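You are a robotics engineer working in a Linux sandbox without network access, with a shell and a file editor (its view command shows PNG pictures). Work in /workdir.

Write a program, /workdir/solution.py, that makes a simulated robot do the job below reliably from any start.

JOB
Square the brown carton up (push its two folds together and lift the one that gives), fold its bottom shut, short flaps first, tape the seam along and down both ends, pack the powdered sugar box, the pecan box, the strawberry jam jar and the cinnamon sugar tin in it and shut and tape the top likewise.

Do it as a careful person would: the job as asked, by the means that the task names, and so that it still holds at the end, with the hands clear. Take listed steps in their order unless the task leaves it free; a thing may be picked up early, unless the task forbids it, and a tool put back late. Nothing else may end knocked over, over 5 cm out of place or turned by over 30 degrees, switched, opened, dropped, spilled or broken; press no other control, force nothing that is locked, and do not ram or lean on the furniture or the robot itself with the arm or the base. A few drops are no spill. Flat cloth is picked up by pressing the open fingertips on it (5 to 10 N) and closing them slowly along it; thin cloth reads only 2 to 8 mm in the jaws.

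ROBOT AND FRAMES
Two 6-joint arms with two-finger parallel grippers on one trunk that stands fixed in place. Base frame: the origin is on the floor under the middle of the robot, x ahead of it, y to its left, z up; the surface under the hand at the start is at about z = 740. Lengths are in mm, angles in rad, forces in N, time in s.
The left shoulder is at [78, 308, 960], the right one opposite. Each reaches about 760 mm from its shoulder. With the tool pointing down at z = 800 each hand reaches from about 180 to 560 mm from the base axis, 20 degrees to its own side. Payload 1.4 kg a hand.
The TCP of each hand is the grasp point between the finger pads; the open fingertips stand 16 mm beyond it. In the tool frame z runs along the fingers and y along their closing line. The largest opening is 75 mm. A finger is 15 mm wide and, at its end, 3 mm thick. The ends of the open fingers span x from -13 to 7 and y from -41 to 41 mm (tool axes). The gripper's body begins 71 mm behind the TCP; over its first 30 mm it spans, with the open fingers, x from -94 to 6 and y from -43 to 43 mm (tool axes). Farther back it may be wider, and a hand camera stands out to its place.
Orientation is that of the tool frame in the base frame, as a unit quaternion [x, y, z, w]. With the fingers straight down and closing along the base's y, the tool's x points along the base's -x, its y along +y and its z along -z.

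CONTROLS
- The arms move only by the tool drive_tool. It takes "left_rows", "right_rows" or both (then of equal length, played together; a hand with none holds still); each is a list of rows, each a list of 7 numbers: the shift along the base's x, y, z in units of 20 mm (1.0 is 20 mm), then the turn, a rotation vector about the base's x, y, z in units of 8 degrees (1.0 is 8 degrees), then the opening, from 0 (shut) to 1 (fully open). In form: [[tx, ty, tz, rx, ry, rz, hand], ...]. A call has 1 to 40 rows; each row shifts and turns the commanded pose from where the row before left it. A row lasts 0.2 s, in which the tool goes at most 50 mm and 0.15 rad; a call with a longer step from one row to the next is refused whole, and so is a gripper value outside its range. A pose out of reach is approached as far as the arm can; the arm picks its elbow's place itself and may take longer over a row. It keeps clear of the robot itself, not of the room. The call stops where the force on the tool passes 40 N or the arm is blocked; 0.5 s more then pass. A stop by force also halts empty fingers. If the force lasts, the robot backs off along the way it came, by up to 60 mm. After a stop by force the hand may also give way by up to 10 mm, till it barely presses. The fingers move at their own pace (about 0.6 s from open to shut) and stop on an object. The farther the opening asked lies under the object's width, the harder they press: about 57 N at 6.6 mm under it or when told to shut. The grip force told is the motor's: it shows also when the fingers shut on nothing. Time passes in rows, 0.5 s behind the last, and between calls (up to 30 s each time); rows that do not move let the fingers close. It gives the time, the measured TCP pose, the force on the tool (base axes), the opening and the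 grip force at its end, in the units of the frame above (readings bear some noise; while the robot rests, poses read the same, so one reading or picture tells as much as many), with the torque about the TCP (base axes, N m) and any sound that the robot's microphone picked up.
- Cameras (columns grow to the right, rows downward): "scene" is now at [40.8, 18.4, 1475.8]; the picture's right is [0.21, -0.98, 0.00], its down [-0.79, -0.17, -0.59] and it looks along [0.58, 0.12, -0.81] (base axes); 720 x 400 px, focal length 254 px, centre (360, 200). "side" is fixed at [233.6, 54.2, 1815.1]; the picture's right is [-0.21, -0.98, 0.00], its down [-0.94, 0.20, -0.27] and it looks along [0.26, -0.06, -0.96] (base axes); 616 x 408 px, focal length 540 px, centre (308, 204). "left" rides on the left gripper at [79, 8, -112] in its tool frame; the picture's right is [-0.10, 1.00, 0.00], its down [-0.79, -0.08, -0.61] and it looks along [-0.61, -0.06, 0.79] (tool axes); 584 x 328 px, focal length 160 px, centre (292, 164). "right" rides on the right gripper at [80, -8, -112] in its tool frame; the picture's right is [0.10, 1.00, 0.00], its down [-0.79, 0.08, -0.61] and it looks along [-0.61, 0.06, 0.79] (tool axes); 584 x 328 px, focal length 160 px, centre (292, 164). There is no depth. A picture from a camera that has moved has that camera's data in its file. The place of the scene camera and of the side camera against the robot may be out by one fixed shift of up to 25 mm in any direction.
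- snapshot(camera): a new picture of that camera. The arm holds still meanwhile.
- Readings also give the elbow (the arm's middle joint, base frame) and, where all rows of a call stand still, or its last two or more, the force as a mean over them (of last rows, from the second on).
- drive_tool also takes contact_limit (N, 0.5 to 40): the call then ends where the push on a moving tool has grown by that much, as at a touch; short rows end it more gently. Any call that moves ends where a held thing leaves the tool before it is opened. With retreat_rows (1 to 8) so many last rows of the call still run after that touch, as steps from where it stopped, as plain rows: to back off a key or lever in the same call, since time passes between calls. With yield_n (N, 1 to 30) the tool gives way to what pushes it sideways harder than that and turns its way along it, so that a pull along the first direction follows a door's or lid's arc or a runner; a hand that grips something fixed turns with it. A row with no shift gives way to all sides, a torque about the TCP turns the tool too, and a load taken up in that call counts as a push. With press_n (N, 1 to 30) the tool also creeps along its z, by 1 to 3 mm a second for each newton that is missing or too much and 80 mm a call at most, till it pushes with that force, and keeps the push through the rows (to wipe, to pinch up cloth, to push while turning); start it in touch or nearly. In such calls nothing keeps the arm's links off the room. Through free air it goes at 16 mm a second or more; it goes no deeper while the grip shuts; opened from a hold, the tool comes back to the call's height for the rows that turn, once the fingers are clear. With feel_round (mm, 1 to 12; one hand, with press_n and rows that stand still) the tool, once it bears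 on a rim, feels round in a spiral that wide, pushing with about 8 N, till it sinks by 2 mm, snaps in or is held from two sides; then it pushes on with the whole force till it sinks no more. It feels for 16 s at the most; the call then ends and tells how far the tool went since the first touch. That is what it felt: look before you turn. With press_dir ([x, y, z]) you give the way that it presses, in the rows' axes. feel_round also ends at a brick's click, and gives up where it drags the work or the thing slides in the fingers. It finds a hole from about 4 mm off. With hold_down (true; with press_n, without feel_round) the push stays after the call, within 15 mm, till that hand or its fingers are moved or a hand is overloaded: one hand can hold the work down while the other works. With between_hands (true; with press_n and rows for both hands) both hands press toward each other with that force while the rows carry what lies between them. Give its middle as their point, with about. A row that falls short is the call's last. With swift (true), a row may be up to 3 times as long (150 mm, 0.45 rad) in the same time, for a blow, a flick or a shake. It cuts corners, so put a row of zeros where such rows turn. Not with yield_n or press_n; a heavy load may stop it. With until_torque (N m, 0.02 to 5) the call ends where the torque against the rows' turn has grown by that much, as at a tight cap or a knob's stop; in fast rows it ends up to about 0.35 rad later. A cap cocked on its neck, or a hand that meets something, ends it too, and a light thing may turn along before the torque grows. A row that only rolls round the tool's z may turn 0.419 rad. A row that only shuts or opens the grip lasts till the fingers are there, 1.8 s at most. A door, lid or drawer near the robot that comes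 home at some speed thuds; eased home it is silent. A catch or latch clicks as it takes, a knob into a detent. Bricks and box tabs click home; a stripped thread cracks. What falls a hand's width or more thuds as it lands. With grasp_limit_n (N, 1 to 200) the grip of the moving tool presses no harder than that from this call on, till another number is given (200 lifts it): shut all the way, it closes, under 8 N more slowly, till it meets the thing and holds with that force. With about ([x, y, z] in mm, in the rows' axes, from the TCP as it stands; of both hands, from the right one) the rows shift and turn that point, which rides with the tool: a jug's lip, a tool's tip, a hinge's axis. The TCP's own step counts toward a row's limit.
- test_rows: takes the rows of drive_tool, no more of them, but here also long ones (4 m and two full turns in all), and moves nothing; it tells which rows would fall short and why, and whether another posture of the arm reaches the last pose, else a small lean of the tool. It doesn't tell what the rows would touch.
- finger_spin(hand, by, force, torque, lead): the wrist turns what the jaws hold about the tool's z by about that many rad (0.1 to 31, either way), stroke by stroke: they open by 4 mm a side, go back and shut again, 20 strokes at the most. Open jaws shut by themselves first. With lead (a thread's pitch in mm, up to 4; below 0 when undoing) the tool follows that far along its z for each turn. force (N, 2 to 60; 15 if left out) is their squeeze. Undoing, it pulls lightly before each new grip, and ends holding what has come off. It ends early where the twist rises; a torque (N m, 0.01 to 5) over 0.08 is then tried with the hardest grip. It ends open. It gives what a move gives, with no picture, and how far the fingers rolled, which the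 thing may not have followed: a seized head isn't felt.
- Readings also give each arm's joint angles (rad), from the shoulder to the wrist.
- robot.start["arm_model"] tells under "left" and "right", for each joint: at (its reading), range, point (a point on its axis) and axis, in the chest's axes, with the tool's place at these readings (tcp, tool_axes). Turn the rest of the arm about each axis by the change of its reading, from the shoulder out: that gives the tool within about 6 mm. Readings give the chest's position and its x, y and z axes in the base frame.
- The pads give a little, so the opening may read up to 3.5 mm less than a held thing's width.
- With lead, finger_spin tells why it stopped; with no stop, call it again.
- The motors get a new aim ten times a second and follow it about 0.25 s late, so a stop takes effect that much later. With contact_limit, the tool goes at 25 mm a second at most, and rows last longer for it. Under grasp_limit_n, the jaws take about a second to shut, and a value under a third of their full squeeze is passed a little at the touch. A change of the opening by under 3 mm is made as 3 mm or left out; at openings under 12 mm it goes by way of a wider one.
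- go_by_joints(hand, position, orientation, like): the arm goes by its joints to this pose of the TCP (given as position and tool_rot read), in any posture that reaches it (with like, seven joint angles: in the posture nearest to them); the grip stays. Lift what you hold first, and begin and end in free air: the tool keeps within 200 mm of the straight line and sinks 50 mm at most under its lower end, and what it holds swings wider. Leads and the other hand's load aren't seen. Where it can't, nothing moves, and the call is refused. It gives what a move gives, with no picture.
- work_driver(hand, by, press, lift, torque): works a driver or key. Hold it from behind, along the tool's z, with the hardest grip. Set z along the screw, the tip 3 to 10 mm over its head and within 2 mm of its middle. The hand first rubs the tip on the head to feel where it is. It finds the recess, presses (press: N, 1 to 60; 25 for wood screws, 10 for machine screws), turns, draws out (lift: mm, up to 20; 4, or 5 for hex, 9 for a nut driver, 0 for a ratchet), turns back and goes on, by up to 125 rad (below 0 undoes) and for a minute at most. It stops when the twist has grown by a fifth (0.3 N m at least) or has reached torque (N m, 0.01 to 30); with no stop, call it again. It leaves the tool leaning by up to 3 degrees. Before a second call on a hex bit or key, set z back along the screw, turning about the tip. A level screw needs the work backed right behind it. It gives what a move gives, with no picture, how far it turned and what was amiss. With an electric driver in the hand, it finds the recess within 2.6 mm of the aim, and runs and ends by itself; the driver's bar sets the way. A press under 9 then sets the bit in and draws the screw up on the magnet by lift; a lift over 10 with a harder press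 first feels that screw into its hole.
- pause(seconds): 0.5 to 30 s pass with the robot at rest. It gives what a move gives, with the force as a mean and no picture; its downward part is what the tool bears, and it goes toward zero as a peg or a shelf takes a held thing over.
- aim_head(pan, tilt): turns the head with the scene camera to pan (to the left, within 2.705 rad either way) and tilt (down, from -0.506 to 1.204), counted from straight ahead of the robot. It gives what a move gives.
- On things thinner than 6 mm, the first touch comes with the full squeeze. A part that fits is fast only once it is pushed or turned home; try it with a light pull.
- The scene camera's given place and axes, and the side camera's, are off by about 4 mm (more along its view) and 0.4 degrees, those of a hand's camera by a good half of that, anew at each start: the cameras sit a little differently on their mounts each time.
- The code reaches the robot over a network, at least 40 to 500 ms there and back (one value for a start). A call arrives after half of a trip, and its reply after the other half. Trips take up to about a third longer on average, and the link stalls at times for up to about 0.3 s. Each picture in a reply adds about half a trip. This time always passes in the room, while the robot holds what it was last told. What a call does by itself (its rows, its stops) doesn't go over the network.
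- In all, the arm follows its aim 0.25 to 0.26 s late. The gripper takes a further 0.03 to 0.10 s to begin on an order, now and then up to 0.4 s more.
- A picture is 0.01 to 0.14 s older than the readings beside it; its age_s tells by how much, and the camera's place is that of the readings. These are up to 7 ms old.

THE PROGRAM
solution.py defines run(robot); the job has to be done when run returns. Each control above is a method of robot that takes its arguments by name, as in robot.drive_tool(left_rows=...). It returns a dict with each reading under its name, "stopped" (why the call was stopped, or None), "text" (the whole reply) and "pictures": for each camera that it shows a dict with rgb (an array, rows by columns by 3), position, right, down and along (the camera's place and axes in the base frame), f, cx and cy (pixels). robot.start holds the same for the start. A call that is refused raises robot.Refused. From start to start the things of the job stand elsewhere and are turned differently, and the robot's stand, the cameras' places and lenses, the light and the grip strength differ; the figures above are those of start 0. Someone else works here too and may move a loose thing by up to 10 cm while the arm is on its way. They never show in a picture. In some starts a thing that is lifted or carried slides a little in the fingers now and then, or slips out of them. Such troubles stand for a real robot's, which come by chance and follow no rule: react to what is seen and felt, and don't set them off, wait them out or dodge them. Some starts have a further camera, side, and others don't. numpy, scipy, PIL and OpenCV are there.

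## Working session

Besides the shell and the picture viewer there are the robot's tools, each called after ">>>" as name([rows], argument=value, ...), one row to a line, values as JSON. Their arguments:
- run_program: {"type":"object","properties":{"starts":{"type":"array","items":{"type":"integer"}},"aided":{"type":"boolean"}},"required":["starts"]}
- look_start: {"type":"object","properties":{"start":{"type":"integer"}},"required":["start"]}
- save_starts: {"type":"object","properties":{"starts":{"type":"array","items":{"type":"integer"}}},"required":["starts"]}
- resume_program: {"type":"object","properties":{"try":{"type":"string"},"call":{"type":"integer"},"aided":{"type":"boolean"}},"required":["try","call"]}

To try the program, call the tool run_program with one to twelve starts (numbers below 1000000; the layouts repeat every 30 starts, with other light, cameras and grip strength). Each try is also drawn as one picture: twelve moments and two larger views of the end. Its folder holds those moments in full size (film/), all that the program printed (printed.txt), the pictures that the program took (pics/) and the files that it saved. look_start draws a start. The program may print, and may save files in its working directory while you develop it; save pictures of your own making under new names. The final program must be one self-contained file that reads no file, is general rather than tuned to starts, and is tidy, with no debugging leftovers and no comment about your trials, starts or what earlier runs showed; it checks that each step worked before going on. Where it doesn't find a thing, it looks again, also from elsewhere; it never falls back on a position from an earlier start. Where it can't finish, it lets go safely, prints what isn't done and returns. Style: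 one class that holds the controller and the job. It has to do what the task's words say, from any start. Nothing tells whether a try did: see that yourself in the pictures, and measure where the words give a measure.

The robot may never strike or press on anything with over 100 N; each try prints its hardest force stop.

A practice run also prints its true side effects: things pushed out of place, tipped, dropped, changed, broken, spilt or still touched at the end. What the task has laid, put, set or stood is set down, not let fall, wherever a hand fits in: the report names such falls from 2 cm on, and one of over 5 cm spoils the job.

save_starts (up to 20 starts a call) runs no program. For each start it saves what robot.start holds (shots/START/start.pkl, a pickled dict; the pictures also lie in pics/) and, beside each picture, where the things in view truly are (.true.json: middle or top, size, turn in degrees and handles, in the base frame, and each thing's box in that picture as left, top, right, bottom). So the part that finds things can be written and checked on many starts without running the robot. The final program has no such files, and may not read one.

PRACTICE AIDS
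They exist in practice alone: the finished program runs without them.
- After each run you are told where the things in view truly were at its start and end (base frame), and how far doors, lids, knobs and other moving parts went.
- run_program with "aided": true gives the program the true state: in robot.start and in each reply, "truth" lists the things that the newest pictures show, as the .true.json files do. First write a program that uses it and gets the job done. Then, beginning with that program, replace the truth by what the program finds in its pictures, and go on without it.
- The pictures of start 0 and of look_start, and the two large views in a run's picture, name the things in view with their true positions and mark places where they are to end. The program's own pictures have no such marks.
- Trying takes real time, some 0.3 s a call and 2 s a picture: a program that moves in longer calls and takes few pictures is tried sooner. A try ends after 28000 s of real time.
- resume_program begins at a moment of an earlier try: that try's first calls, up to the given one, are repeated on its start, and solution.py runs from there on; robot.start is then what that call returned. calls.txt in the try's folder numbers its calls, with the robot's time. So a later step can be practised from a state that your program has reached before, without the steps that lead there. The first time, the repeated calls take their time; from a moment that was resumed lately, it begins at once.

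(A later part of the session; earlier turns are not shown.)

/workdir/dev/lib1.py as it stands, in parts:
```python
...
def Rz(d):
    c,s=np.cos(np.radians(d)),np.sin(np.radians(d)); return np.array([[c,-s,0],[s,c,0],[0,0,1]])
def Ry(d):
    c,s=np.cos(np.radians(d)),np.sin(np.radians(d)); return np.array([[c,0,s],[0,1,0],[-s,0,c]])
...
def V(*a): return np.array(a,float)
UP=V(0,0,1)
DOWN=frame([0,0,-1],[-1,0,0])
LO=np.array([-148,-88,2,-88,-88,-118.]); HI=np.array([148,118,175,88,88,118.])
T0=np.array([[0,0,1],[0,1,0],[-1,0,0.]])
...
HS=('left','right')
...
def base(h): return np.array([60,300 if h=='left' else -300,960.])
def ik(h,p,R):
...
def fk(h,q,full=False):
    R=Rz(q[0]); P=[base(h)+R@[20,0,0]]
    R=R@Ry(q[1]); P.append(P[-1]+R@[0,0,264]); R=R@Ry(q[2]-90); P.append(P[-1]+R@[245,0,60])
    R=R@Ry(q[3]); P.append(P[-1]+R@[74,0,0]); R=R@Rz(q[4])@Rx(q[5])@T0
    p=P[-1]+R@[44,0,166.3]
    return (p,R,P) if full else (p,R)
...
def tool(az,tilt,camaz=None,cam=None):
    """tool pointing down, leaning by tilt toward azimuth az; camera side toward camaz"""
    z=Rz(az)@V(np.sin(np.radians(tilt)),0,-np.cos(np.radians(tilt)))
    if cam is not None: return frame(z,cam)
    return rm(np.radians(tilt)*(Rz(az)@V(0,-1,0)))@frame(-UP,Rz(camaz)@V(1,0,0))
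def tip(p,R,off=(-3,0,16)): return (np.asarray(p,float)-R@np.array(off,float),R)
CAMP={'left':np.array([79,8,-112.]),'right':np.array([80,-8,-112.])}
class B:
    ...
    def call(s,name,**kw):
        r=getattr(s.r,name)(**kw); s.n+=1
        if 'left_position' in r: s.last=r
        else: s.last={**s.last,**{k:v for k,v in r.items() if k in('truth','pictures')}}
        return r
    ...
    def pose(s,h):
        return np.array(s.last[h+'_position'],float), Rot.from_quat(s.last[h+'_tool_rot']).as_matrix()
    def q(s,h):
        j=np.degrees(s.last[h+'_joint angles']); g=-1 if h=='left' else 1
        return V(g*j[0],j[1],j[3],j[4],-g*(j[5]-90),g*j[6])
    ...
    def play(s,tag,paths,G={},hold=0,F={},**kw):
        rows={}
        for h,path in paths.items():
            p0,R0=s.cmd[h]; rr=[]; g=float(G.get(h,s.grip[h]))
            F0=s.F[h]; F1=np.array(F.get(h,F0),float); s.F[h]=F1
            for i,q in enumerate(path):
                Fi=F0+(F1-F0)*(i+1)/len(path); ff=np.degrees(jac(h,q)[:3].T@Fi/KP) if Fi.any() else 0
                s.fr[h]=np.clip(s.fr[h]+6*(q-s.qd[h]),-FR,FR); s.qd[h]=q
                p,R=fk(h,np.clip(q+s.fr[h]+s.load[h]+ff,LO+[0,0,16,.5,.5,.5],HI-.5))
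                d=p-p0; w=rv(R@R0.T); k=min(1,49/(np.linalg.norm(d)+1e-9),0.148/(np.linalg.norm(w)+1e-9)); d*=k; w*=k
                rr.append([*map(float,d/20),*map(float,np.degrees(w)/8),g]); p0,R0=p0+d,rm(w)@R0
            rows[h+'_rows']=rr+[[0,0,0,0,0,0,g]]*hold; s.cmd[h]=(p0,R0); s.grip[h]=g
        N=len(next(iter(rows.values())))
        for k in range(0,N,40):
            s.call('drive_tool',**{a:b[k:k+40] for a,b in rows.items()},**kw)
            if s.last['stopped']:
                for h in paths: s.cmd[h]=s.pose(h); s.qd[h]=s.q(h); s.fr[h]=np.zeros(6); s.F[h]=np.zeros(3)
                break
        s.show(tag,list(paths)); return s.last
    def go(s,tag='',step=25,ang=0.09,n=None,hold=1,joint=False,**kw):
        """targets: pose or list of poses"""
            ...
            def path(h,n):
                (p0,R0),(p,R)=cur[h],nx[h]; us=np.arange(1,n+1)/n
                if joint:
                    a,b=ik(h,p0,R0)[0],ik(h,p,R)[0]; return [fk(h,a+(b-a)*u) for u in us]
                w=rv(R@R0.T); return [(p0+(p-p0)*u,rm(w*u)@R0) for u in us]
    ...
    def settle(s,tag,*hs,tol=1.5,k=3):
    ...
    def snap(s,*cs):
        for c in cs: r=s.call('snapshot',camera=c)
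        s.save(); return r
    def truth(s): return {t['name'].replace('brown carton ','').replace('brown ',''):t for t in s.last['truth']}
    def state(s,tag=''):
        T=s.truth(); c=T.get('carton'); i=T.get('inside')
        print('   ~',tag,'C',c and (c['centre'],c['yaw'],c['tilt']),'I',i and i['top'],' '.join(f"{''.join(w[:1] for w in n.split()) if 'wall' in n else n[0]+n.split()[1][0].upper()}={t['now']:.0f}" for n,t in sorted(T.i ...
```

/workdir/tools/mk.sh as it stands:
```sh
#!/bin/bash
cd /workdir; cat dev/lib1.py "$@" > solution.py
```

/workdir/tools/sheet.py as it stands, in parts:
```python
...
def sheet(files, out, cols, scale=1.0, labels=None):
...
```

>>> run_program(starts=[0], aided=true)

```text
start 0: the program ran to its end; ended at 33 s after 20 calls; force stops 0; side effects: brunch carton left is still touched; picture: runs/009_start0/film.png
truly, at the start (base frame, mm): brown carton middle [454.0, -240.0, 742.0], turned -102.0 degrees; powdered sugar box middle [575.0, 171.0, 762.0], turned -152.0 degrees; brown carton inside top [405.0, -230.0, 813.0], turned -102.0 degrees; pecan box middle [491.0, 125.0, 760.0], turned -152.0 degrees; strawberry jam jar middle [622.0, 85.0, 766.0], turned -152.0 degrees; cinnamon sugar tin middle [538.0, 39.0, 764.0], turned -152.0 degrees; brown carton front bottom flap middle [364.0, -221.0, 742.0], turned to 0.0 degrees (shut 90.0, open 0.0); brown carton left bottom flap middle [374.0, -193.0, 748.0], turned to 0.0 degrees (shut 90.0, open 0.0); brown carton back bottom flap middle [335.0, -358.0, 751.0], turned to 0.0 degrees (shut 90.0, open 0.0); brown carton left wall middle [460.0, -211.0, 748.0], turned to 2.0 degrees (shut 90.0, open 0.0); brown carton back wall middle [424.0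, -377.0, 751.0], turned to 178.0 degrees (shut 90.0, open 0.0); brown carton left top flap middle [545.0, -229.0, 748.0], turned to 0.0 degrees (shut 90.0, open 0.0); brown carton front top flap middle [543.0, -260.0, 742.0], turned to 0.0 degrees (shut 90.0, open 0.0); yellow napkin middle [486.0, 499.0, 764.0], its own corners [[453.0, 529.0, 741.0], [474.0, 381.0, 745.0], [515.0, 525.0, 799.0], [494.0, 623.0, 729.0]], 22% lying open; brown carton back top flap middle [514.0, -396.0, 751.0], turned to 0.0 degrees (shut 90.0, open 0.0); red tape gun middle [509.0, -581.0, 769.0], turned 13.0 degrees
truly, at the end (base frame, mm): brown carton middle [460.0, -250.0, 742.0], turned -105.0 degrees; powdered sugar box middle [575.0, 171.0, 762.0], turned -152.0 degrees; brown carton inside top [412.0, -237.0, 813.0], turned -105.0 degrees; pecan box middle [491.0, 125.0, 760.0], turned -152.0 degrees; strawberry jam jar middle [622.0, 85.0, 766.0], turned -152.0 degrees; cinnamon sugar tin middle [538.0, 39.0, 764.0], turned -152.0 degrees; brown carton left wall middle [468.0, -221.0, 748.0], turned to 2.0 degrees (shut 90.0, open 0.0); brown carton left bottom flap middle [384.0, -199.0, 748.0], turned to 0.0 degrees (shut 90.0, open 0.0); brown carton left top flap middle [553.0, -243.0, 748.0], turned to 0.0 degrees (shut 90.0, open 0.0); brown carton front bottom flap middle [372.0, -227.0, 742.0], turned to 0.0 degrees (shut 90.0, open 0.0); brown carton front top flap middle [549.0, -273.0, 742.0], turned to 0.0 degrees (shut 90.0, open 0.0); brown carton back bottom flap middle [337.0, -362.0, 751.0], turned to 0.0 degrees (shut 90.0, open 0.0); brown carton right bottom flap middle [333.0, -392.0, 744.0], turned to -0.0 degrees (shut 90.0, open 0.0); brown carton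 back wall middle [425.0, -385.0, 751.0], turned to 178.0 degrees (shut 90.0, open 0.0); brown carton back top flap middle [513.0, -409.0, 751.0], turned to 0.0 degrees (shut 90.0, open 0.0); toppings tray middle [556.0, 106.0, 746.0], turned -152.0 degrees
truly, parts that move: brown carton front bottom flap turns from 90 (shut) to 0 (open) degrees: 0 at the start, 0 to 0 on the way, 0 at the end; brown carton left bottom flap turns from 90 (shut) to 0 (open) degrees: 0 at the start, 0 to 0 on the way, 0 at the end; brown carton back bottom flap turns from 90 (shut) to 0 (open) degrees: 0 at the start, 0 to 0 on the way, 0 at the end; brown carton left wall turns from 90 (shut) to 0 (open) degrees: 2 at the start, 2 to 2 on the way, 2 at the end; brown carton back wall turns from 90 (shut) to 0 (open) degrees: 178 at the start, 178 to 178 on the way, 178 at the end; brown carton left top flap turns from 90 (shut) to 0 (open) degrees: 0 at the start, 0 to 0 on the way, 0 at the end; brown carton front top flap turns from 90 (shut) to 0 (open) degrees: 0 at the start, 0 to 0 on the way, 0 at the end; brown carton back top flap turns from 90 (shut) to 0 (open) degrees: 0 at the start, 0 to 0 on the way, 0 at the end
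   !! unreachable dn right [ 268.5 -371.3  756.1] [-41.7  20.2 175.3 -46.8  16.5  64.9] -0.28240695308011254
#7 dn l t16 p [ 469.1 -168.9  766.3] e [ 7.9 -6.  19.6] dq [ 0.1 -1.2 -1.2  0.2 -0.3 -0.1] F [-9.3  8.4  6.1] w 0.0 
#7 dn r t16 p [ 270.3 -374.4  763.7] e [ 1.8 -3.1  7.5] dq [-0.3 -5.2 -0.9  6.2 -0.  -0.7] F [ 1.4 -1.3  3.3] w 0.0 
   >> right hand out of reach, approached as far as the arm can: row 5 (row 5: the arm would meet the robot's body; short by 6.0 mm and 0.0 rad)
#9 in r t17 p [ 270.5 -374.6  763.8] e [-27.3   2.9   7.6] dq [-5.3 -5.9  4.9  2.2  2.6 -5.1] F [ 1.2 -0.6  4. ] w 0.0 
   >> right hand out of reach, approached as far as the arm can: row 1 (row 1: the arm would meet the robot's body; short by 12.0 mm and 0.07 rad)
   ~  C ([459.0, -249.0, 742.0], -104.0, 0) I [411.0, -237.0, 813.0] bB=0 fB=0 lB=0 rB=-0 bT=0 fT=0 lT=0 bw=178 lw=2
#10 a15 r t18 p [ 275.7 -377.5  786.5] e [-23.1   0.2  12.8] dq [-5.2 -8.9  5.1  2.7  2.7 -5. ] F [-0.1 -0.5 -6.9] w 0.0 
   ~  C ([460.0, -249.0, 742.0], -104.0, 0) I [412.0, -237.0, 813.0] bB=0 fB=0 lB=0 rB=-0 bT=0 fT=0 lT=0 bw=178 lw=2
#11 a30 r t20 p [ 279.5 -379.3  800.1] e [-25.2  -0.3  11.9] dq [-5.6 -9.7  5.1  3.6  3.  -5.5] F [-1.6 -0.1 -6.4] w 0.0 
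   ~  C ([460.0, -249.0, 742.0], -104.0, 0) I [412.0, -237.0, 813.0] bB=0 fB=0 lB=0 rB=-0 bT=0 fT=0 lT=0 bw=178 lw=2
#13 a50 r t21 p [ 292.9 -377.9  815.8] e [-24.9   3.9  11.7] dq [-4.7 -9.5  5.1  3.1  3.8 -5.2] F [-1.9 -1.3 -5.8] w 0.0 
   ~  C ([460.0, -250.0, 742.0], -104.0, 0) I [412.0, -237.0, 813.0] bB=0 fB=0 lB=0 rB=-0 bT=0 fT=0 lT=0 bw=178 lw=2
#14 a70 r t22 p [ 309.7 -381.7  826.7] e [-25.7   3.8  12.2] dq [-4.3 -9.3  5.5  2.2  3.8 -5. ] F [-1.4 -1.2 -5. ] w 0.0 
   ~  C ([460.0, -250.0, 742.0], -105.0, 0) I [412.0, -237.0, 813.0] bB=0 fB=0 lB=0 rB=-0 bT=0 fT=0 lT=0 bw=178 lw=2
#15 a90 r t24 p [ 328.4 -384.9  827.9] e [-27.1   4.9   9.7] dq [-3.5 -8.1  6.   0.8  3.  -4.3] F [-5.2  1.9  2.1] w 0.0 
   ~  C ([460.0, -250.0, 742.0], -105.0, 0) I [412.0, -237.0, 813.0] bB=0 fB=0 lB=0 rB=-0 bT=0 fT=0 lT=0 bw=178 lw=2
#17 off r t27 p [ 239.4 -366.9  865.2] e [-24.1   3.3  12.1] dq [ -8.5 -11.1   1.2  10.5   6.   -9. ] F [ 4.3 -2.3  0.9] w 0.0 
   ~  C ([460.0, -250.0, 742.0], -105.0, 0) I [412.0, -237.0, 813.0] bB=0 fB=0 lB=0 rB=-0 bT=0 fT=0 lT=0 bw=178 lw=2
   ~  C ([460.0, -250.0, 742.0], -105.0, 0) I [412.0, -237.0, 813.0] bB=0 fB=0 lB=0 rB=-0 bT=0 fT=0 lT=0 bw=178 lw=2
```

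```bash
cd /workdir; python3 - <<'E'
s=open('dev/lib1.py').read()
s=s.replace("            if s.last['stopped']:\n","            if s.last['stopped'] or 'out of reach' in s.last['text']:\n")
s=s.replace("HI=np.array([148,118,175,88,88,118.])","HI=np.array([148,118,168,88,88,118.])")
open('dev/lib1.py','w').write(s)
E
cat > dev/e3.py <<'E'
def run(robot):
    b=B(robot); T=b.truth(); c=T['carton']
    O=V(*c['centre'][:2],740); Y=c['yaw']; C=Rz(Y)
    P=lambda x,y,z: O+C@V(x,y,z)
    RL=tool(-65,42,camaz=200); RR=tool(Y+90,20,camaz=Y+180)
    b.quiet=True
    b.go('up',left=tip(P(-70,0,120),RL),right=tip(P(150,-145,120),RR),gl=0,gr=0,joint=True)
    b.call('aim_head',pan=-0.5,tilt=1.0)
    b.go('dn',left=tip(P(-70,0,30),RL),right=tip(P(150,-145,30),RR))
    b.settle('s','left','right'); b.quiet=False
    b.go('dn',left=tip(P(-70,0,12),RL),right=tip(P(150,-145,3),RR),step=8)
    b.go('pr',fl=(0,0,-8),n=3)
    b.snap('right')
    b.go('in',right=tip(P(150,-115,3),RR),step=5);b.state()
    for a in (15,30,50,70,90):
        r=60
        b.go(f'a{a}',right=tip(P(150,-56-r*np.cos(np.radians(a)),5+r*np.sin(np.radians(a))),RR),step=8,hold=1);b.state()
        if a in (30,90): b.snap('scene')
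    b.go('off',right=tip(P(150,-140,100),RR),step=10); b.state()
    b.call('pause',seconds=5); b.snap('scene','right'); b.state()
E
tools/mk.sh dev/e3.py; python3 -c "
exec(open('dev/lib1.py').read())
C=Rz(-102);print(ik('right',*tip(V(454,-240,740)+C@V(150,-145,3),tool(-12,20,camaz=78))))"
```

```text
(array([-28.9,   9. , 164.5, -12.6,   5.7,  74. ]), np.float64(3.5204292602480223))
```

>>> run_program(starts=[0], aided=true)

```text
start 0: the program ran to its end; ended at 35 s after 21 calls; force stops 0; side effects: brunch carton left is still touched; picture: runs/010_start0/film.png
truly, at the start (base frame, mm): brown carton middle [454.0, -240.0, 742.0], turned -102.0 degrees; powdered sugar box middle [575.0, 171.0, 762.0], turned -152.0 degrees; brown carton inside top [405.0, -230.0, 813.0], turned -102.0 degrees; pecan box middle [491.0, 125.0, 760.0], turned -152.0 degrees; strawberry jam jar middle [622.0, 85.0, 766.0], turned -152.0 degrees; cinnamon sugar tin middle [538.0, 39.0, 764.0], turned -152.0 degrees; brown carton front bottom flap middle [364.0, -221.0, 742.0], turned to 0.0 degrees (shut 90.0, open 0.0); brown carton left bottom flap middle [374.0, -193.0, 748.0], turned to 0.0 degrees (shut 90.0, open 0.0); brown carton back bottom flap middle [335.0, -358.0, 751.0], turned to 0.0 degrees (shut 90.0, open 0.0); brown carton left wall middle [460.0, -211.0, 748.0], turned to 2.0 degrees (shut 90.0, open 0.0); brown carton back wall middle [424.0, -377.0, 751.0], turned to 178.0 degrees (shut 90.0, open 0.0); brown carton left top flap middle [545.0, -229.0, 748.0], turned to 0.0 degrees (shut 90.0, open 0.0); brown carton front top flap middle [543.0, -260.0, 742.0], turned to 0.0 degrees (shut 90.0, open 0.0); yellow napkin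 middle [486.0, 499.0, 764.0], its own corners [[453.0, 529.0, 741.0], [474.0, 381.0, 745.0], [515.0, 525.0, 799.0], [494.0, 623.0, 729.0]], 22% lying open; brown carton back top flap middle [514.0, -396.0, 751.0], turned to 0.0 degrees (shut 90.0, open 0.0); red tape gun middle [509.0, -581.0, 769.0], turned 13.0 degrees
truly, at the end (base frame, mm): brown carton middle [456.0, -241.0, 742.0], turned -101.0 degrees; powdered sugar box middle [575.0, 171.0, 762.0], turned -152.0 degrees; brown carton inside top [407.0, -232.0, 813.0], turned -101.0 degrees; pecan box middle [491.0, 125.0, 760.0], turned -152.0 degrees; strawberry jam jar middle [622.0, 85.0, 766.0], turned -152.0 degrees; cinnamon sugar tin middle [538.0, 39.0, 764.0], turned -152.0 degrees; brown carton left wall middle [461.0, -212.0, 748.0], turned to 2.0 degrees (shut 90.0, open 0.0); brown carton left bottom flap middle [376.0, -195.0, 748.0], turned to 0.0 degrees (shut 90.0, open 0.0); brown carton left top flap middle [547.0, -228.0, 748.0], turned to 0.0 degrees (shut 90.0, open 0.0); brown carton back bottom flap middle [339.0, -361.0, 751.0], turned to -0.4 degrees (shut 90.0, open 0.0); brown carton front bottom flap middle [366.0, -224.0, 742.0], turned to 0.0 degrees (shut 90.0, open 0.0); brown carton front top flap middle [545.0, -259.0, 742.0], turned to 0.1 degrees (shut 90.0, open 0.0); brown carton back wall middle [429.0, -379.0, 751.0], turned to 178.0 degrees (shut 90.0, open 0.0); brown carton back top flap middle [519.0, -396.0, 751.0], turned to 0.0 degrees (shut 90.0, open 0.0); toppings tray middle [556.0, 106.0, 746.0], turned -152.0 degrees; red tape gun middle [509.0, -581.0, 769.0], turned 13.0 degrees
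truly, parts that move: brown carton front bottom flap turns from 90 (shut) to 0 (open) degrees: 0 at the start, 0 to 0 on the way, 0 at the end; brown carton left bottom flap turns from 90 (shut) to 0 (open) degrees: 0 at the start, 0 to 0 on the way, 0 at the end; brown carton back bottom flap turns from 90 (shut) to 0 (open) degrees: 0 at the start, -0.4 to 0 on the way, -0.4 at the end; brown carton left wall turns from 90 (shut) to 0 (open) degrees: 2 at the start, 2 to 2 on the way, 2 at the end; brown carton back wall turns from 90 (shut) to 0 (open) degrees: 178 at the start, 178 to 178 on the way, 178 at the end; brown carton left top flap turns from 90 (shut) to 0 (open) degrees: 0 at the start, 0 to 0 on the way, 0 at the end; brown carton front top flap turns from 90 (shut) to 0 (open) degrees: 0 at the start, 0 to 0.1 on the way, 0.1 at the end; brown carton back top flap turns from 90 (shut) to 0 (open) degrees: 0 at the start, 0 to 0 on the way, 0 at the end
#7 dn l t16 p [ 459.8 -164.7  767.7] e [-1.4 -1.8  4. ] dq [-0.2 -0.4 -0.1  0.4 -0.1 -0.5] F [-6.7  7.   3.4] w 0.0 
#7 dn r t16 p [ 272.6 -348.5  757.5] e [-3.6  4.  -0.6] dq [ 0.5 -0.2  0.1  1.1  0.1  0.2] F [-2.6 -3.3 11.1] w 0.0 
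#8 pr l t17 p [ 459.  -163.5  763.8] e [-2.2 -0.7  0. ] dq [-0.2  0.  -0.2  0.6  0.1 -0.2] F [-3.5  4.5 10.8] w 0.0 
#10 in r t19 p [ 276.1 -349.1  756.4] e [-29.5   9.6  -1.7] dq [-1.1 -2.2  0.3  9.2 -0.2 -1.4] F [-17.9  -3.3  28.3] w 0.0 
   ~  C ([454.0, -241.0, 742.0], -102.0, 0) I [405.0, -230.0, 813.0] bB=0 fB=0 lB=0 rB=-0 bT=0 fT=0 lT=0 bw=178 lw=2
#11 a15 r t21 p [ 301.9 -358.7  773.4] e [-4.7  0.2 -2.2] dq [ 0.4  0.2 -0.7  2.3 -1.4  0.4] F [-1.6 -1.3 -3.8] w 0.0 
   ~  C ([456.0, -241.0, 742.0], -101.0, 0) I [407.0, -232.0, 813.0] bB=-0 fB=0 lB=0 rB=-0 bT=0 fT=0 lT=0 bw=178 lw=2
#12 a30 r t22 p [ 315.4 -363.7  791.3] e [ 2.9 -3.5  1.2] dq [ 0.4 -0.1 -0.8  0.5 -1.3  0.4] F [-1.5 -1.1 -4.5] w 0.0 
   ~  C ([456.0, -241.0, 742.0], -101.0, 0) I [407.0, -232.0, 813.0] bB=-0 fB=0 lB=0 rB=-0 bT=0 fT=0 lT=0 bw=178 lw=2
#14 a50 r t24 p [ 328.6 -364.3  807.4] e [ 3.  -1.3  1.4] dq [ 0.6  0.1 -0.7  0.4 -1.   0.7] F [-1.3 -1.2 -5.5] w 0.0 
   ~  C ([456.0, -241.0, 742.0], -101.0, 0) I [407.0, -232.0, 813.0] bB=-0 fB=0 lB=0 rB=-0 bT=0 fT=0 lT=0 bw=178 lw=2
#15 a70 r t25 p [ 346.2 -368.6  818.3] e [ 3.  -1.9  1.8] dq [ 0.4 -0.1 -0.5  0.2 -0.7  0.4] F [-6.   0.1  0.4] w 0.0 
   ~  C ([456.0, -241.0, 742.0], -101.0, 0) I [407.0, -232.0, 813.0] bB=-0 fB=0 lB=0 rB=-0 bT=0 fT=0 lT=0 bw=178 lw=2
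#16 a90 r t26 p [ 366.2 -372.1  822.1] e [ 2.9 -1.1  2. ] dq [ 0.3 -0.1 -0.5  0.2 -0.5  0.5] F [-6.   1.8  0.7] w 0.0 
   ~  C ([456.0, -241.0, 742.0], -101.0, 0) I [407.0, -232.0, 813.0] bB=-0 fB=0 lB=0 rB=-0 bT=0 fT=0 lT=0 bw=178 lw=2
#18 off r t29 p [ 284.3 -353.6  856.7] e [ 3.2 -0.1  1.6] dq [ 0.6  0.1 -0.4 -0.1 -0.4  0.4] F [ 6.2 -0.4 -0.8] w 0.0 
   ~  C ([456.0, -241.0, 742.0], -101.0, 0) I [407.0, -232.0, 813.0] bB=-0 fB=0 lB=0 rB=-0 bT=0 fT=0 lT=0 bw=178 lw=2
   ~  C ([456.0, -241.0, 742.0], -101.0, 0) I [407.0, -232.0, 813.0] bB=-0 fB=0 lB=0 bT=0 fT=0 lT=0 bw=178 lw=2
```

```bash
cd /workdir; cat > /tmp/t.py <<'E'
exec(open('dev/lib1.py').read())
import glob,collections
from scipy.optimize import least_squares
D=[]
for i in range(30):
    th={}
    for f in glob.glob(f'shots/{i}/pics/*.true.json'):
        for t in json.load(open(f))['things']: th[t['name']]=t
    if 'brown carton' not in th: continue
    d={}
    for n,t in th.items():
        if n.startswith('brown carton'):
            for k in ('centre','pivot','top'):
                if k in t: d[n[13:]+':'+k]=np.array(t[k])
    D.append((d,th['brown carton']['yaw']))
keys=sorted({k for d,_ in D for k in d}); 
poses=[[*d[':centre'][:2],y] for d,y in D]
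for it in range(5):
    L=collections.defaultdict(list)
    for (d,_),p in zip(D,poses):
        for k,v in d.items(): L[k].append(Rz(-p[2])@(v-V(p[0],p[1],740)))
    M={k:np.mean(v,0) for k,v in L.items()}
    poses=[least_squares(lambda p:np.concatenate([(Rz(p[2])@M[k]+V(p[0],p[1],740)-v)[:2] for k,v in d.items()]),p).x for (d,_),p in zip(D,poses)]
for k in keys: print(k,M[k],len(L[k]))
print(poses[0])
E
python3 /tmp/t.py
```

```text
:centre [-0. -0.  2.] 27
back bottom flap:centre [140.  -91.3  11. ] 27
back bottom flap:pivot [139.9 -55.5  11. ] 27
back top flap:centre [139.7  91.4  11. ] 27
back top flap:pivot [139.8  55.7  11. ] 27
back wall:centre [139.9  -0.   11. ] 27
back wall:pivot [239.9   0.1   9. ] 27
front bottom flap:centre [  0.  -91.4   2. ] 27
front bottom flap:pivot [  0.  -55.6   2. ] 27
front top flap:centre [-0.1 91.4  2. ] 27
front top flap:pivot [-0.1 55.6  2. ] 27
inside:top [ -0.1 -49.6  73. ] 27
left bottom flap:centre [-30.  -87.5   8. ] 27
left bottom flap:pivot [-30.1 -51.8   8. ] 27
left top flap:centre [-30.2  87.4   8. ] 27
left top flap:pivot [-30.2  51.7   8. ] 27
left wall:centre [-30.1  -0.1   8. ] 27
left wall:pivot [39.9  0.1  9. ] 27
right bottom flap:centre [170.  -87.5   4. ] 2
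right bottom flap:pivot [169.8 -52.    4. ] 2
[ 453.6 -240.4 -102.1]
```

```bash
cd /workdir; cat > dev/e4.py <<'E'
def grasp_pose(h,p,yaw,tmax=30):
    best=None
    for s in (0,180):
        for t in range(-tmax,tmax+1,5):
            R=Rz(yaw+90+s)@Ry(-t)@DOWN
            m=min(ik(h,p,R)[1],ik(h,p+V(0,0,90),R)[1],15)-abs(t)*0.3
            if best is None or m>best[0]: best=(m,R)
    return best[1]
def run(robot):
    b=B(robot); b.quiet=True; rng=np.random.default_rng(2); log=[]
    b.go('up',left=([330,380,960],Ry(-20)@DOWN),right=([330,-380,960],Ry(-20)@DOWN),joint=True)
    b.call('aim_head',pan=0,tilt=0.9); b.snap('scene'); T=b.truth()
    names=sorted(['pecan box','powdered sugar box'],key=lambda n:-T[n]['centre'][1])
    for h,n in zip(HS,names):
        t=T[n]; p=V(*t['centre'])+V(0,0,4); R=grasp_pose(h,p,t['yaw'])
        b.go('o',**{h:(p+V(0,0,110),R)},joint=True); b.go('o',**{h:(p+V(0,0,50),R)}); b.settle('s',h); b.go('d',**{h:(p,R)},step=12)
        b.go('g',**{'g'+h[0]:0},grasp_limit_n=20,hold=6); print(h,n,b.last[h+'_grip_width'],b.pose(h)[1].T@(V(*b.truth()[n]['centre'])-b.pose(h)[0]))
        b.go('u',**{h:(p+V(0,0,120),R)}); b.go('up',**{h:([330,380 if h=='left' else -380,960],Ry(-20)@DOWN)},joint=True)
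    b.snap('scene','left','right')
    for k in range(60):
        G={}
        for h,sg in (('left',1),('right',-1)):
            while True:
                p=np.array([rng.uniform(300,540),sg*rng.uniform(150,480),rng.uniform(880,1100)])
                R=Rz(rng.uniform(-70,70))@Ry(-rng.uniform(-10,90))@DOWN@Rz(rng.uniform(-100,100))
                if k%2:
                    p,R=fk(h,b.qd[h]+rng.normal(size=6)*6)
                if ik(h,p,R)[1]>5 and p[2]>880 and abs(p[1])>140 and (p+R@CAMP[h])[2]>860: break
            G[h]=(p,R)
        q0=dict(b.qd)
        b.go('',joint=True,step=40,ang=0.12,hold=3,**G); T=b.truth()
        for h,n in zip(HS,names):
            if n in T: log.append(dict(h=h,q0=q0[h],q=b.q(h),pose=b.pose(h),t=T[n],w=b.last[h+'_grip_width']))
    print(len(log)); pickle.dump(log,open('log.pkl','wb'))
E
tools/mk.sh dev/e4.py
```

```text
(no output)
```

>>> run_program(starts=[9,23], aided=true)

```text
start 9: the program ran to its end; ended at 235 s after 84 calls; force stops 0; side effects: gc sugar is still touched; gc nuts is still touched; picture: runs/011_start9/film.png
truly, at the start (base frame, mm): brown carton middle [487.0, -318.0, 742.0], turned -119.0 degrees; powdered sugar box middle [396.0, 40.0, 762.0], turned -67.0 degrees; brown carton inside top [444.0, -294.0, 813.0], turned -119.0 degrees; pecan box middle [434.0, -48.0, 760.0], turned -67.0 degrees; strawberry jam jar middle [486.0, 78.0, 766.0], turned -67.0 degrees; cinnamon sugar tin middle [524.0, -10.0, 764.0], turned -67.0 degrees; brown carton back bottom flap middle [340.0, -397.0, 751.0], turned to 0.0 degrees (shut 90.0, open 0.0); brown carton front bottom flap middle [407.0, -274.0, 742.0], turned to 0.0 degrees (shut 90.0, open 0.0); brown carton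 left bottom flap middle [425.0, -249.0, 748.0], turned to 0.0 degrees (shut 90.0, open 0.0); yellow napkin middle [486.0, 449.0, 764.0], its own corners [[453.0, 479.0, 741.0], [474.0, 331.0, 745.0], [515.0, 475.0, 799.0], [494.0, 573.0, 729.0]], 22% lying open; brown carton back wall middle [420.0, -441.0, 751.0], turned to 178.0 degrees (shut 90.0, open 0.0); brown carton left wall middle [502.0, -291.0, 748.0], turned to 2.0 degrees (shut 90.0, open 0.0); brown carton back top flap middle [500.0, -484.0, 751.0], turned to 0.0 degrees (shut 90.0, open 0.0); brown carton front top flap middle [567.0, -362.0, 742.0], turned to 0.0 degrees (shut 90.0, open 0.0); brown carton left top flap middle [578.0, -334.0, 748.0], turned to 0.0 degrees (shut 90.0, open 0.0); toppings tray middle [459.0, 15.0, 746.0], turned -67.0 degrees
truly, at the end (base frame, mm): brown carton middle [487.0, -318.0, 742.0], turned -119.0 degrees; powdered sugar box middle [330.0, 268.0, 862.0], turned -147.0 degrees; brown carton inside top [444.0, -294.0, 813.0], turned -119.0 degrees; pecan box middle [397.0, -310.0, 954.0], turned -9.0 degrees; strawberry jam jar middle [486.0, 78.0, 766.0], turned -67.0 degrees; cinnamon sugar tin middle [524.0, -10.0, 764.0], turned -67.0 degrees; brown carton front bottom flap middle [407.0, -274.0, 742.0], turned to 0.0 degrees (shut 90.0, open 0.0); brown carton left bottom flap middle [425.0, -249.0, 748.0], turned to 0.0 degrees (shut 90.0, open 0.0); brown carton back bottom flap middle [340.0, -397.0, 751.0], turned to 0.0 degrees (shut 90.0, open 0.0); brown carton left wall middle [502.0, -291.0, 748.0], turned to 2.0 degrees (shut 90.0, open 0.0); brown carton back wall middle [420.0, -441.0, 751.0], turned to 178.0 degrees (shut 90.0, open 0.0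); yellow napkin middle [486.0, 449.0, 764.0], its own corners [[453.0, 479.0, 741.0], [474.0, 331.0, 745.0], [515.0, 475.0, 799.0], [494.0, 573.0, 729.0]], 22% lying open; brown carton left top flap middle [578.0, -334.0, 748.0], turned to 0.0 degrees (shut 90.0, open 0.0); brown carton front top flap middle [567.0, -362.0, 742.0], turned to 0.0 degrees (shut 90.0, open 0.0); brown carton back top flap middle [500.0, -484.0, 751.0], turned to 0.0 degrees (shut 90.0, open 0.0); toppings tray middle [459.0, 15.0, 746.0], turned -67.0 degrees
truly, parts that move: brown carton back bottom flap turns from 90 (shut) to 0 (open) degrees: 0 at the start, 0 to 0 on the way, 0 at the end; brown carton front bottom flap turns from 90 (shut) to 0 (open) degrees: 0 at the start, 0 to 0 on the way, 0 at the end; brown carton left bottom flap turns from 90 (shut) to 0 (open) degrees: 0 at the start, 0 to 0 on the way, 0 at the end; brown carton back wall turns from 90 (shut) to 0 (open) degrees: 178 at the start, 178 to 178 on the way, 178 at the end; brown carton left wall turns from 90 (shut) to 0 (open) degrees: 2 at the start, 2 to 2 on the way, 2 at the end; brown carton back top flap turns from 90 (shut) to 0 (open) degrees: 0 at the start, 0 to 0 on the way, 0 at the end; brown carton front top flap turns from 90 (shut) to 0 (open) degrees: 0 at the start, 0 to 0 on the way, 0 at the end; brown carton left top flap turns from 90 (shut) to 0 (open) degrees: 0 at the start, 0 to 0 on the way, 0 at the end
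left powdered sugar box 49.9 [1.3 4.8 1.1]
right pecan box 47.6 [-3.  -7.   4.7]
120

start 23: the program ran to its end; ended at 244 s after 84 calls; force stops 0; side effects: gc nuts is still touched; picture: runs/011_start23/film.png
truly, at the start (base frame, mm): powdered sugar box middle [483.0, -59.0, 762.0], turned 90.0 degrees; brown carton inside top [460.0, -227.0, 813.0], turned -109.0 degrees; pecan box middle [483.0, 37.0, 760.0], turned 90.0 degrees; strawberry jam jar middle [385.0, -59.0, 766.0], turned 90.0 degrees; cinnamon sugar tin middle [385.0, 37.0, 764.0], turned 90.0 degrees; brown carton back bottom flap middle [376.0, -347.0, 751.0], turned to 0.0 degrees (shut 90.0, open 0.0); brown carton front bottom flap middle [421.0, -214.0, 742.0], turned to 0.0 degrees (shut 90.0, open 0.0); brown carton left bottom flap middle [434.0, -187.0, 748.0], turned to 0.0 degrees (shut 90.0, open 0.0); toppings tray middle [435.0, -11.0, 746.0], turned 90.0 degrees; brown carton back wall middle [463.0, -376.0, 751.0], turned to 178.0 degrees (shut 90.0, open 0.0); brown carton left wall middle [517.0, -215.0, 748.0], turned to 2.0 degrees (shut 90.0, open 0.0); brown carton left top flap middle [600.0, -243.0, 748.0], turned to 0.0 degrees (shut 90.0, open 0.0); brown carton back top flap middle [549.0, -405.0, 751.0], turned to 0.0 degrees (shut 90.0, open 0.0); brown carton front top flap middle [594.0, -272.0, 742.0], turned to 0.0 degrees (shut 90.0, open 0.0)
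truly, at the end (base frame, mm): brown carton middle [507.0, -243.0, 742.0], turned -109.0 degrees; powdered sugar box middle [489.0, 19.0, 762.0], turned 93.0 degrees; brown carton inside top [460.0, -227.0, 813.0], turned -109.0 degrees; pecan box middle [321.0, 267.0, 890.0], turned 30.0 degrees; strawberry jam jar middle [385.0, -59.0, 766.0], turned 90.0 degrees; cinnamon sugar tin middle [385.0, 37.0, 764.0], turned 90.0 degrees; brown carton back bottom flap middle [376.0, -347.0, 751.0], turned to 0.0 degrees (shut 90.0, open 0.0); brown carton back wall middle [463.0, -376.0, 751.0], turned to 178.0 degrees (shut 90.0, open 0.0); brown carton front bottom flap middle [421.0, -214.0, 742.0], turned to 0.0 degrees (shut 90.0, open 0.0); brown carton left bottom flap middle [434.0, -187.0, 748.0], turned to 0.0 degrees (shut 90.0, open 0.0); brown carton left wall middle [517.0, -215.0, 748.0], turned to 2.0 degrees (shut 90.0, open 0.0); brown carton back top flap middle [549.0, -405.0, 751.0], turned to 0.0 degrees (shut 90.0, open 0.0); brown carton front top flap middle [594.0, -272.0, 742.0], turned to 0.0 degrees (shut 90.0, open 0.0); brown carton left top flap middle [600.0, -243.0, 748.0], turned to 0.0 degrees (shut 90.0, open 0.0); yellow napkin middle [486.0, 499.0, 764.0], its own corners [[453.0, 529.0, 741.0], [474.0, 381.0, 745.0], [515.0, 525.0, 799.0], [494.0, 623.0, 729.0]], 22% lying open; toppings tray middle [435.0, -11.0, 746.0], turned 90.0 degrees
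truly, parts that move: brown carton back bottom flap turns from 90 (shut) to 0 (open) degrees: 0 at the start, 0 to 0 on the way, 0 at the end; brown carton front bottom flap turns from 90 (shut) to 0 (open) degrees: 0 at the start, 0 to 0 on the way, 0 at the end; brown carton left bottom flap turns from 90 (shut) to 0 (open) degrees: 0 at the start, 0 to 0 on the way, 0 at the end; brown carton back wall turns from 90 (shut) to 0 (open) degrees: 178 at the start, 178 to 178 on the way, 178 at the end; brown carton left wall turns from 90 (shut) to 0 (open) degrees: 2 at the start, 2 to 2 on the way, 2 at the end; brown carton left top flap turns from 90 (shut) to 0 (open) degrees: 0 at the start, 0 to 0 on the way, 0 at the end; brown carton back top flap turns from 90 (shut) to 0 (open) degrees: 0 at the start, 0 to 0 on the way, 0 at the end; brown carton front top flap turns from 90 (shut) to 0 (open) degrees: 0 at the start, 0 to 0 on the way, 0 at the end
left pecan box 47.4 [0.5 4.7 2.5]
right powdered sugar box 38.9 [-5.4 80.5  1.3]
120
```

```bash
cd /workdir; cat > /tmp/t.py <<'E'
exec(open('dev/lib1.py').read())
from scipy.optimize import least_squares
np.set_printoptions(precision=2)
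def grav(h,q):
    # gravity torque pattern per joint for point masses at elbow, wrist, hand
    p,R,P=fk(h,q,True); out=np.zeros(6)
    ms=[(P[1]*.5+P[0]*.5,1.4,1),(P[1]*.5+P[2]*.5,1.0,2),(P[2]*.4+P[3]*.6,.45,3),(P[3]+R@V(0,0,25),.4,4),(P[3]+R@V(5,0,85),.6,5)]
    A=[UP,Rz(q[0])@V(0,1,0),Rz(q[0])@V(0,1,0),Rz(q[0])@V(0,1,0),Rz(q[0])@Ry(q[1]+q[2]-90+q[3])@UP,R[:,2]]
    O=[base(h),P[0],P[1],P[2],P[3],P[3]]
    for c,m,last in ms:
        for j in range(last+1): out[j]+=A[j]@np.cross((c-O[j])/1000,V(0,0,-9.81*m))
    return out
if __name__=='__main__':
 for st,h in ((9,'left'),(9,'right'),(23,'left')):
    L=[x for x in pickle.load(open(f'runs/011_start{st}/log.pkl','rb')) if x['h']==h]
    Q=np.array([x['q'] for x in L]); Pt=np.array([x['t']['centre'] for x in L]); G=np.array([grav(h,q) for q in Q]); S=np.sign(Q-np.array([x['q0'] for x in L]))
    E=np.array([x['t']['centre']-x['pose'][0] for x in L]); print(st,h,'raw mean',E.mean(0),'sd',E.std(0),'max',np.abs(E).max(0))
    def mk(use):
        def f(x):
            r=[]
            for q,p,g,s in zip(Q,Pt,G,S):
                d=x[3:9].copy()
                if 'g' in use: d=d+x[9:15]*g
                if 'b' in use: d=d+x[15:21]*np.tanh(g/0.05)
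                if 's' in use: d=d+x[21:27]*s
                a,R=fk(h,q+d); r.append(a+R@x[:3]+(x[27:30] if 'o' in use else 0)-p)
            return np.r_[np.concatenate(r),x*0.05]
        o=least_squares(f,np.zeros(30)); print('  ',use,'rms',np.sqrt((o.fun[:-30]**2).mean()).round(2),'tool',o.x[:3],'off',o.x[3:9],*[(k,o.x[i:i+6]) for k,i in (('g',9),('b',15),('s',21),('o',27)) if k in use])
    for u in ('','g','gb','gs','gbo'): mk(u)
E
python3 /tmp/t.py
```

```text
9 left raw mean [ -1.08  -1.83 -22.18] sd [8.49 9.66 8.94] max [16.2 25.3 39.2]
    rms 4.98 tool [12.81 -0.68 11.04] off [-1.03  1.81 -1.04  2.44  1.92 -0.56]
   g rms 4.44 tool [12.11 -0.59 13.5 ] off [-0.8   2.61 -3.84  2.6   1.31 -0.47] ('g', array([ -0.  ,  -0.17,   0.45,   0.86,   3.15, -72.63]))
   gb rms 4.43 tool [11.66 -0.5  13.47] off [-0.8   1.34 -1.84  2.63  1.28 -0.39] ('g', array([ 0.  , -0.18,  0.43,  0.77,  3.28,  4.91])) ('b', array([-0.  ,  1.33, -1.88,  0.19,  0.1 , -7.17]))
   gs rms 4.19 tool [11.84 -0.79 13.09] off [-0.73  2.81 -3.29  2.63  1.32 -0.61] ('g', array([  0.  ,  -0.19,   0.34,   0.96,   3.33, -99.63])) ('s', array([-0.38, -0.06, -0.06, -0.1 , -0.07,  0.03]))
   gbo rms 3.57 tool [12.92 -1.15  6.67] off [ 0.14 -1.1   0.57  2.91  2.06 -0.95] ('g', array([ 0.  ,  0.15,  0.03,  0.32, -1.45,  0.36])) ('b', array([ 0.  , -1.18,  0.57, -0.2 ,  0.52, -0.61])) ('o', array([16.38, -6.93, -7.59]))
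9 right raw mean [  5.51   0.54 -11.68] sd [4.03 5.21 4.4 ] max [13.4 10.6 21. ]
    rms 3.17 tool [-1.22 -0.94 11.87] off [ 0.72  1.06 -0.89  1.62 -1.21 -0.76]
   g rms 2.81 tool [-1.05 -0.63 12.  ] off [ 0.83  2.02 -2.34  1.66 -1.56 -0.43] ('g', array([-0.  , -0.12,  0.21,  0.31, -0.83, 15.21]))
   gb rms 2.81 tool [-0.93 -0.61 12.13] off [ 0.85  0.97 -1.16  1.62 -1.62 -0.52] ('g', array([ 0.  , -0.11,  0.21,  0.31, -1.61,  3.73])) ('b', array([-0.  ,  0.97, -1.16, -0.01,  0.18,  1.51]))
   gs rms 2.53 tool [-1.26 -0.35 12.22] off [ 0.81  1.87 -2.06  1.58 -1.61 -0.27] ('g', array([ 0.  , -0.11,  0.16,  0.45, -0.83,  6.89])) ('s', array([-0.32, -0.07, -0.  , -0.07, -0.3 ,  0.37]))
   gbo rms 2.3 tool [-2.32 -0.38  8.82] off [ 0.77 -0.3  -0.01  2.28 -1.89 -0.22] ('g', array([-0.  ,  0.03,  0.03, -0.3 , -1.82, -2.69])) ('b', array([ 0.  , -0.3 , -0.01,  0.14,  0.35,  0.79])) ('o', array([ 8.98,  0.02, -5.34]))
23 left raw mean [-0.94 -0.17 -4.06] sd [1.91 2.6  3.09] max [ 5.5  7.8 11.9]
    rms 2.19 tool [2.5  0.29 2.73] off [ 0.49 -0.44  0.86 -0.74 -1.35  0.21]
   g rms 2.07 tool [2.94 0.38 4.89] off [ 0.55 -1.6   1.12 -0.97 -1.5   0.26] ('g', array([ 0.  ,  0.1 , -0.02,  0.54,  2.12, 22.47]))
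   gb rms 2.04 tool [3.06 0.32 5.23] off [ 0.54 -0.88  0.56 -1.05 -1.49  0.25] ('g', array([-0.  ,  0.1 , -0.01,  0.61, -0.26,  0.85])) ('b', array([-0.  , -0.88,  0.56, -0.02,  0.57,  2.19]))
   gs rms 1.89 tool [2.76 0.29 4.79] off [ 0.62 -1.53  1.91 -1.01 -1.59  0.21] ('g', array([-0.  ,  0.09, -0.17,  0.74,  2.21,  8.48])) ('s', array([-0.18, -0.11, -0.11, -0.1 , -0.1 ,  0.14]))
   gbo rms 2.03 tool [3.02 0.27 4.01] off [ 0.53 -1.04  0.54 -0.8  -1.48  0.23] ('g', array([-0.  ,  0.12, -0.01,  0.41, -1.15,  0.39])) ('b', array([-0.  , -1.04,  0.54, -0.04,  0.57,  2.41])) ('o', array([ 0.94,  0.17, -2.49]))
```

```bash
cd /workdir; cat > /tmp/t2.py <<'E'
exec(open('dev/lib1.py').read())
for st,h in ((9,'right'),(23,'left')):
    L=[x for x in pickle.load(open(f'runs/011_start{st}/log.pkl','rb')) if x['h']==h]
    for x in L[:22]:
        p,R=x['pose']; e=x['t']['centre']-p
        print(x['q'].round(0),'tool',R.T@e,'tilt',x['t']['tilt'],np.degrees(np.arccos(-R[2,2])).round(0),'yaw',((x['t']['yaw']-np.degrees(np.arctan2(R[1,1],R[0,1]))+90)%180-90).round(0))
    print()
E
python3 /tmp/t2.py
```

```text
[ 37. -22. 147.  11. -11. -59.] tool [ 5.6  1.2 12.3] tilt 44 45.0 yaw 1.0
[ 42. -21. 154.  15.  -9. -58.] tool [ 6.1 -2.1  9.9] tilt 33 33.0 yaw 1.0
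[  8.  11.  91.  41. -20. -33.] tool [-2.2  3.2  9.5] tilt 41 42.0 yaw 1.0
[  2.   2.  76.  48. -19. -24.] tool [ 1.3  4.5 10.8] tilt 56 56.0 yaw 0.0
[  6.  47.  46.  77. -27.  40.] tool [-3.3 -1.   8.1] tilt 31 29.0 yaw -0.0
[  8.  35.  53.  75. -32.  50.] tool [-2.8 -1.6  9.4] tilt 39 36.0 yaw -0.0
[ -2. -10. 141. -37. -11.  21.] tool [ 8.5 -2.2 13.4] tilt 85 85.0 yaw -2.0
[ -8.   0. 140. -31. -19.  24.] tool [ 7.6  1.  10.9] tilt 72 72.0 yaw -2.0
[-24.  -0. 113.  65.  61. -40.] tool [ 1.  -1.4 14.6] tilt 60 61.0 yaw -2.0
[-30.   1. 112.  74.  65. -42.] tool [ 0.3 -1.3 13.5] tilt 65 65.0 yaw -2.0
[ 10.  -6.  93.  66. -25.  10.] tool [-1.2 -2.9  9.8] tilt 37 36.0 yaw -1.0
[ 19.  -3.  86.  70. -20.  -5.] tool [-0.3 -3.9  9.2] tilt 34 33.0 yaw -1.0
[ 24.  -9.  98.  65.   1. -23.] tool [ 2.  -4.  10.2] tilt 26 27.0 yaw -1.0
[ 22. -16.  90.  54.   4. -10.] tool [ 5.  -2.7 12. ] tilt 52 52.0 yaw -1.0
[-19.  14.  94.  76.  -4. -49.] tool [-5.6  2.7  6.5] tilt 5 5.0 yaw 0.0
[-11.  19.  92.  78. -10. -49.] tool [-3.6 -0.6  5.5] tilt 14 14.0 yaw 1.0
[-15.  39.  76.  73.   4. 108.] tool [-0.2 -3.  10.8] tilt 10 9.0 yaw 1.0
[-21.  28.  68.  70.  -2. 101.] tool [ 0.1 -5.5 14.5] tilt 12 14.0 yaw 1.0
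[-10.  25.  58.  63.   7.   5.] tool [ 2.7 -2.2 14.2] tilt 35 35.0 yaw -2.0
[-7.  9. 50. 64.  5. -1.] tool [ 5.  -2.2 13.5] tilt 56 57.0 yaw -1.0
[ 41. -20. 145. -15. -42. -81.] tool [ 0.3  5.8 12.5] tilt 74 75.0 yaw 2.0
[ 43. -25. 141. -19. -46. -92.] tool [-2.3  7.1 11.7] tilt 83 84.0 yaw -3.0

[  6. -18. 113.  59. -43.  98.] tool [ 0.1 -1.1 -0.7] tilt 43 49.0 yaw -0.0
[  7. -24. 117.  60. -41. 100.] tool [-1.3 -0.4  0.4] tilt 42 48.0 yaw 0.0
[ 14. -29. 141.  -9. -23.  28.] tool [ 1.  -2.3 -0.5] tilt 69 78.0 yaw -1.0
[ 15. -22. 156.  -8. -24.  23.] tool [-0.1 -1.6  0.3] tilt 49 58.0 yaw -1.0
[ 16.  -3. 150. -52. -15. -53.] tool [ 3.1 -0.1 -1.8] tilt 79 85.0 yaw -1.0
[  6.  -3. 152. -47. -12. -39.] tool [ 1.8  1.4 -0.8] tilt 71 79.0 yaw -1.0
[-25. -26. 123.  50.   4.  54.] tool [ 0.9 -3.5  1.6] tilt 29 33.0 yaw -1.0
[-22. -29. 136.  50.   8.  48.] tool [ 0.1 -2.3  0.9] tilt 22 25.0 yaw -1.0
[  1. -28. 156. -24.  25. -56.] tool [ 3.2  0.2 -0.6] tilt 71 78.0 yaw -1.0
[ -6. -27. 158. -29.  32. -53.] tool [1.4 1.6 0.2] tilt 73 79.0 yaw -1.0
[-8. 52. 50. 83. -4. -2.] tool [-0.9  2.5  0.8] tilt 15 6.0 yaw 0.0
[-11.  44.  42.  76.  -8.  -4.] tool [1.9 2.1 0.8] tilt 12 20.0 yaw -0.0
[  8. -10. 105.  67. -32.   6.] tool [ 1.7 -1.4 -0. ] tilt 32 36.0 yaw -1.0
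[ 11. -15. 115.  75. -35.   6.] tool [ 0.6 -0.4  0. ] tilt 35 36.0 yaw -1.0
[  6.   3. 109.  21.  34. -82.] tool [1.1 2.7 1. ] tilt 49 55.0 yaw -0.0
[ 13.   3. 116.  24.  43. -74.] tool [4.2 2.1 1.2] tilt 45 55.0 yaw -0.0
[ 19.  17.  73.  65.  -8. 113.] tool [ 0.  -0.6  0.8] tilt 29 26.0 yaw -0.0
[ 15.  12.  65.  73.  -3. 105.] tool [ 1.4 -2.3  1.7] tilt 33 31.0 yaw 0.0
[ 19. -24. 158. -27. -42.  33.] tool [ 0.8 -1.8 -0.1] tilt 69 77.0 yaw -0.0
[ 21. -26. 151. -31. -45.  37.] tool [ 0.9 -2.2 -1.2] tilt 79 87.0 yaw -1.0
[ -7.  21. 105.  12. -25.  11.] tool [ 2.4  0.8 -1.9] tilt 37 47.0 yaw -1.0
[-10.  10. 106.   6. -28.  11.] tool [ 4.1  1.4 -1.5] tilt 52 62.0 yaw -1.0
```

```bash
cd /workdir; cat > dev/vis0.py <<'E'
import cv2
from scipy.ndimage import map_coordinates
from scipy.optimize import least_squares
class Cam:
    def __init__(s,d):
        s.p=np.array(d['position'],float); R=np.c_[d['right'],d['down'],d['along']]; u,_,vt=np.linalg.svd(R); s.R=u@vt
        s.f=d['f']; s.c=V(d['cx'],d['cy']); s.rgb=d['rgb']
    def proj(s,X,p=None,R=None):
        Y=(np.asarray(X,float)-(s.p if p is None else p))@(s.R if R is None else R)
        return Y[...,:2]/np.maximum(Y[...,2:],1)*s.f+s.c-0.5
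    def ray(s,uv):
        uv=(np.asarray(uv,float)+0.5-s.c)/s.f; return np.concatenate([uv,np.ones_like(uv[...,:1])],-1)@s.R.T
    def onz(s,uv,z):
        d=s.ray(uv); return s.p+d*((z-s.p[2])/d[...,2:])
def loadcam(f):
    d=json.load(open(f[:-4]+'.json')); d['rgb']=cv2.imread(f)[...,::-1].copy(); return Cam(d)
def flat_segs():
    S=[]
    def line(*p): S.extend(zip(p,p[1:]))
    for g in (1,-1):
        line((-100,g*127.2,3.8),(40,g*127.2,3.8))
        line((40,g*127.2,12.5),(240,g*127.2,12.5),(240,g*55.6,12.5),(40,g*55.6,12.5),(40,g*127.2,12.5))
        line((-100,g*51.8,7.6),(40,g*51.8,12.5))
        line((-100,g*127.2,3.8),(-100,0,3.8)); line((240,g*55.6,12.5),(240,0,12.5))
    return np.array(S,float)
def draw(cam,segs,sc=2,col=(0,255,0),im=None):
    if im is None: im=cv2.resize(cam.rgb[...,::-1],None,fx=sc,fy=sc,interpolation=cv2.INTER_CUBIC)
    for a,b in segs:
        X=a+(b-a)*np.linspace(0,1,12)[:,None]; X=X[((X-cam.p)@cam.R)[:,2]>15]
        if len(X)>1: cv2.polylines(im,[np.int32(((cam.proj(X)+0.5)*sc-0.5)*8)],False,col,1,cv2.LINE_AA,3)
    return im
E
cat > /tmp/t.py <<'E'
exec(open('dev/lib1.py').read()); exec(open('dev/vis0.py').read())
sys.path.insert(0,'tools'); from sheet import sheet
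S=flat_segs()@Rz(-102.1).T+V(453.6,-240.4,740)
fs=['runs/003_start0/pics/000_right.png','runs/003_start0/pics/013_right.png','runs/004_start0/pics/004_right.png','runs/004_start0/pics/023_right.png','runs/006_start0/pics/019_right.png','runs/006_start0/pics/018_left.png']
sheet([draw(loadcam(f),S,1.5) for f in fs],'view/a.png',2)
E
python3 /tmp/t.py
```

```text
(no output)
```

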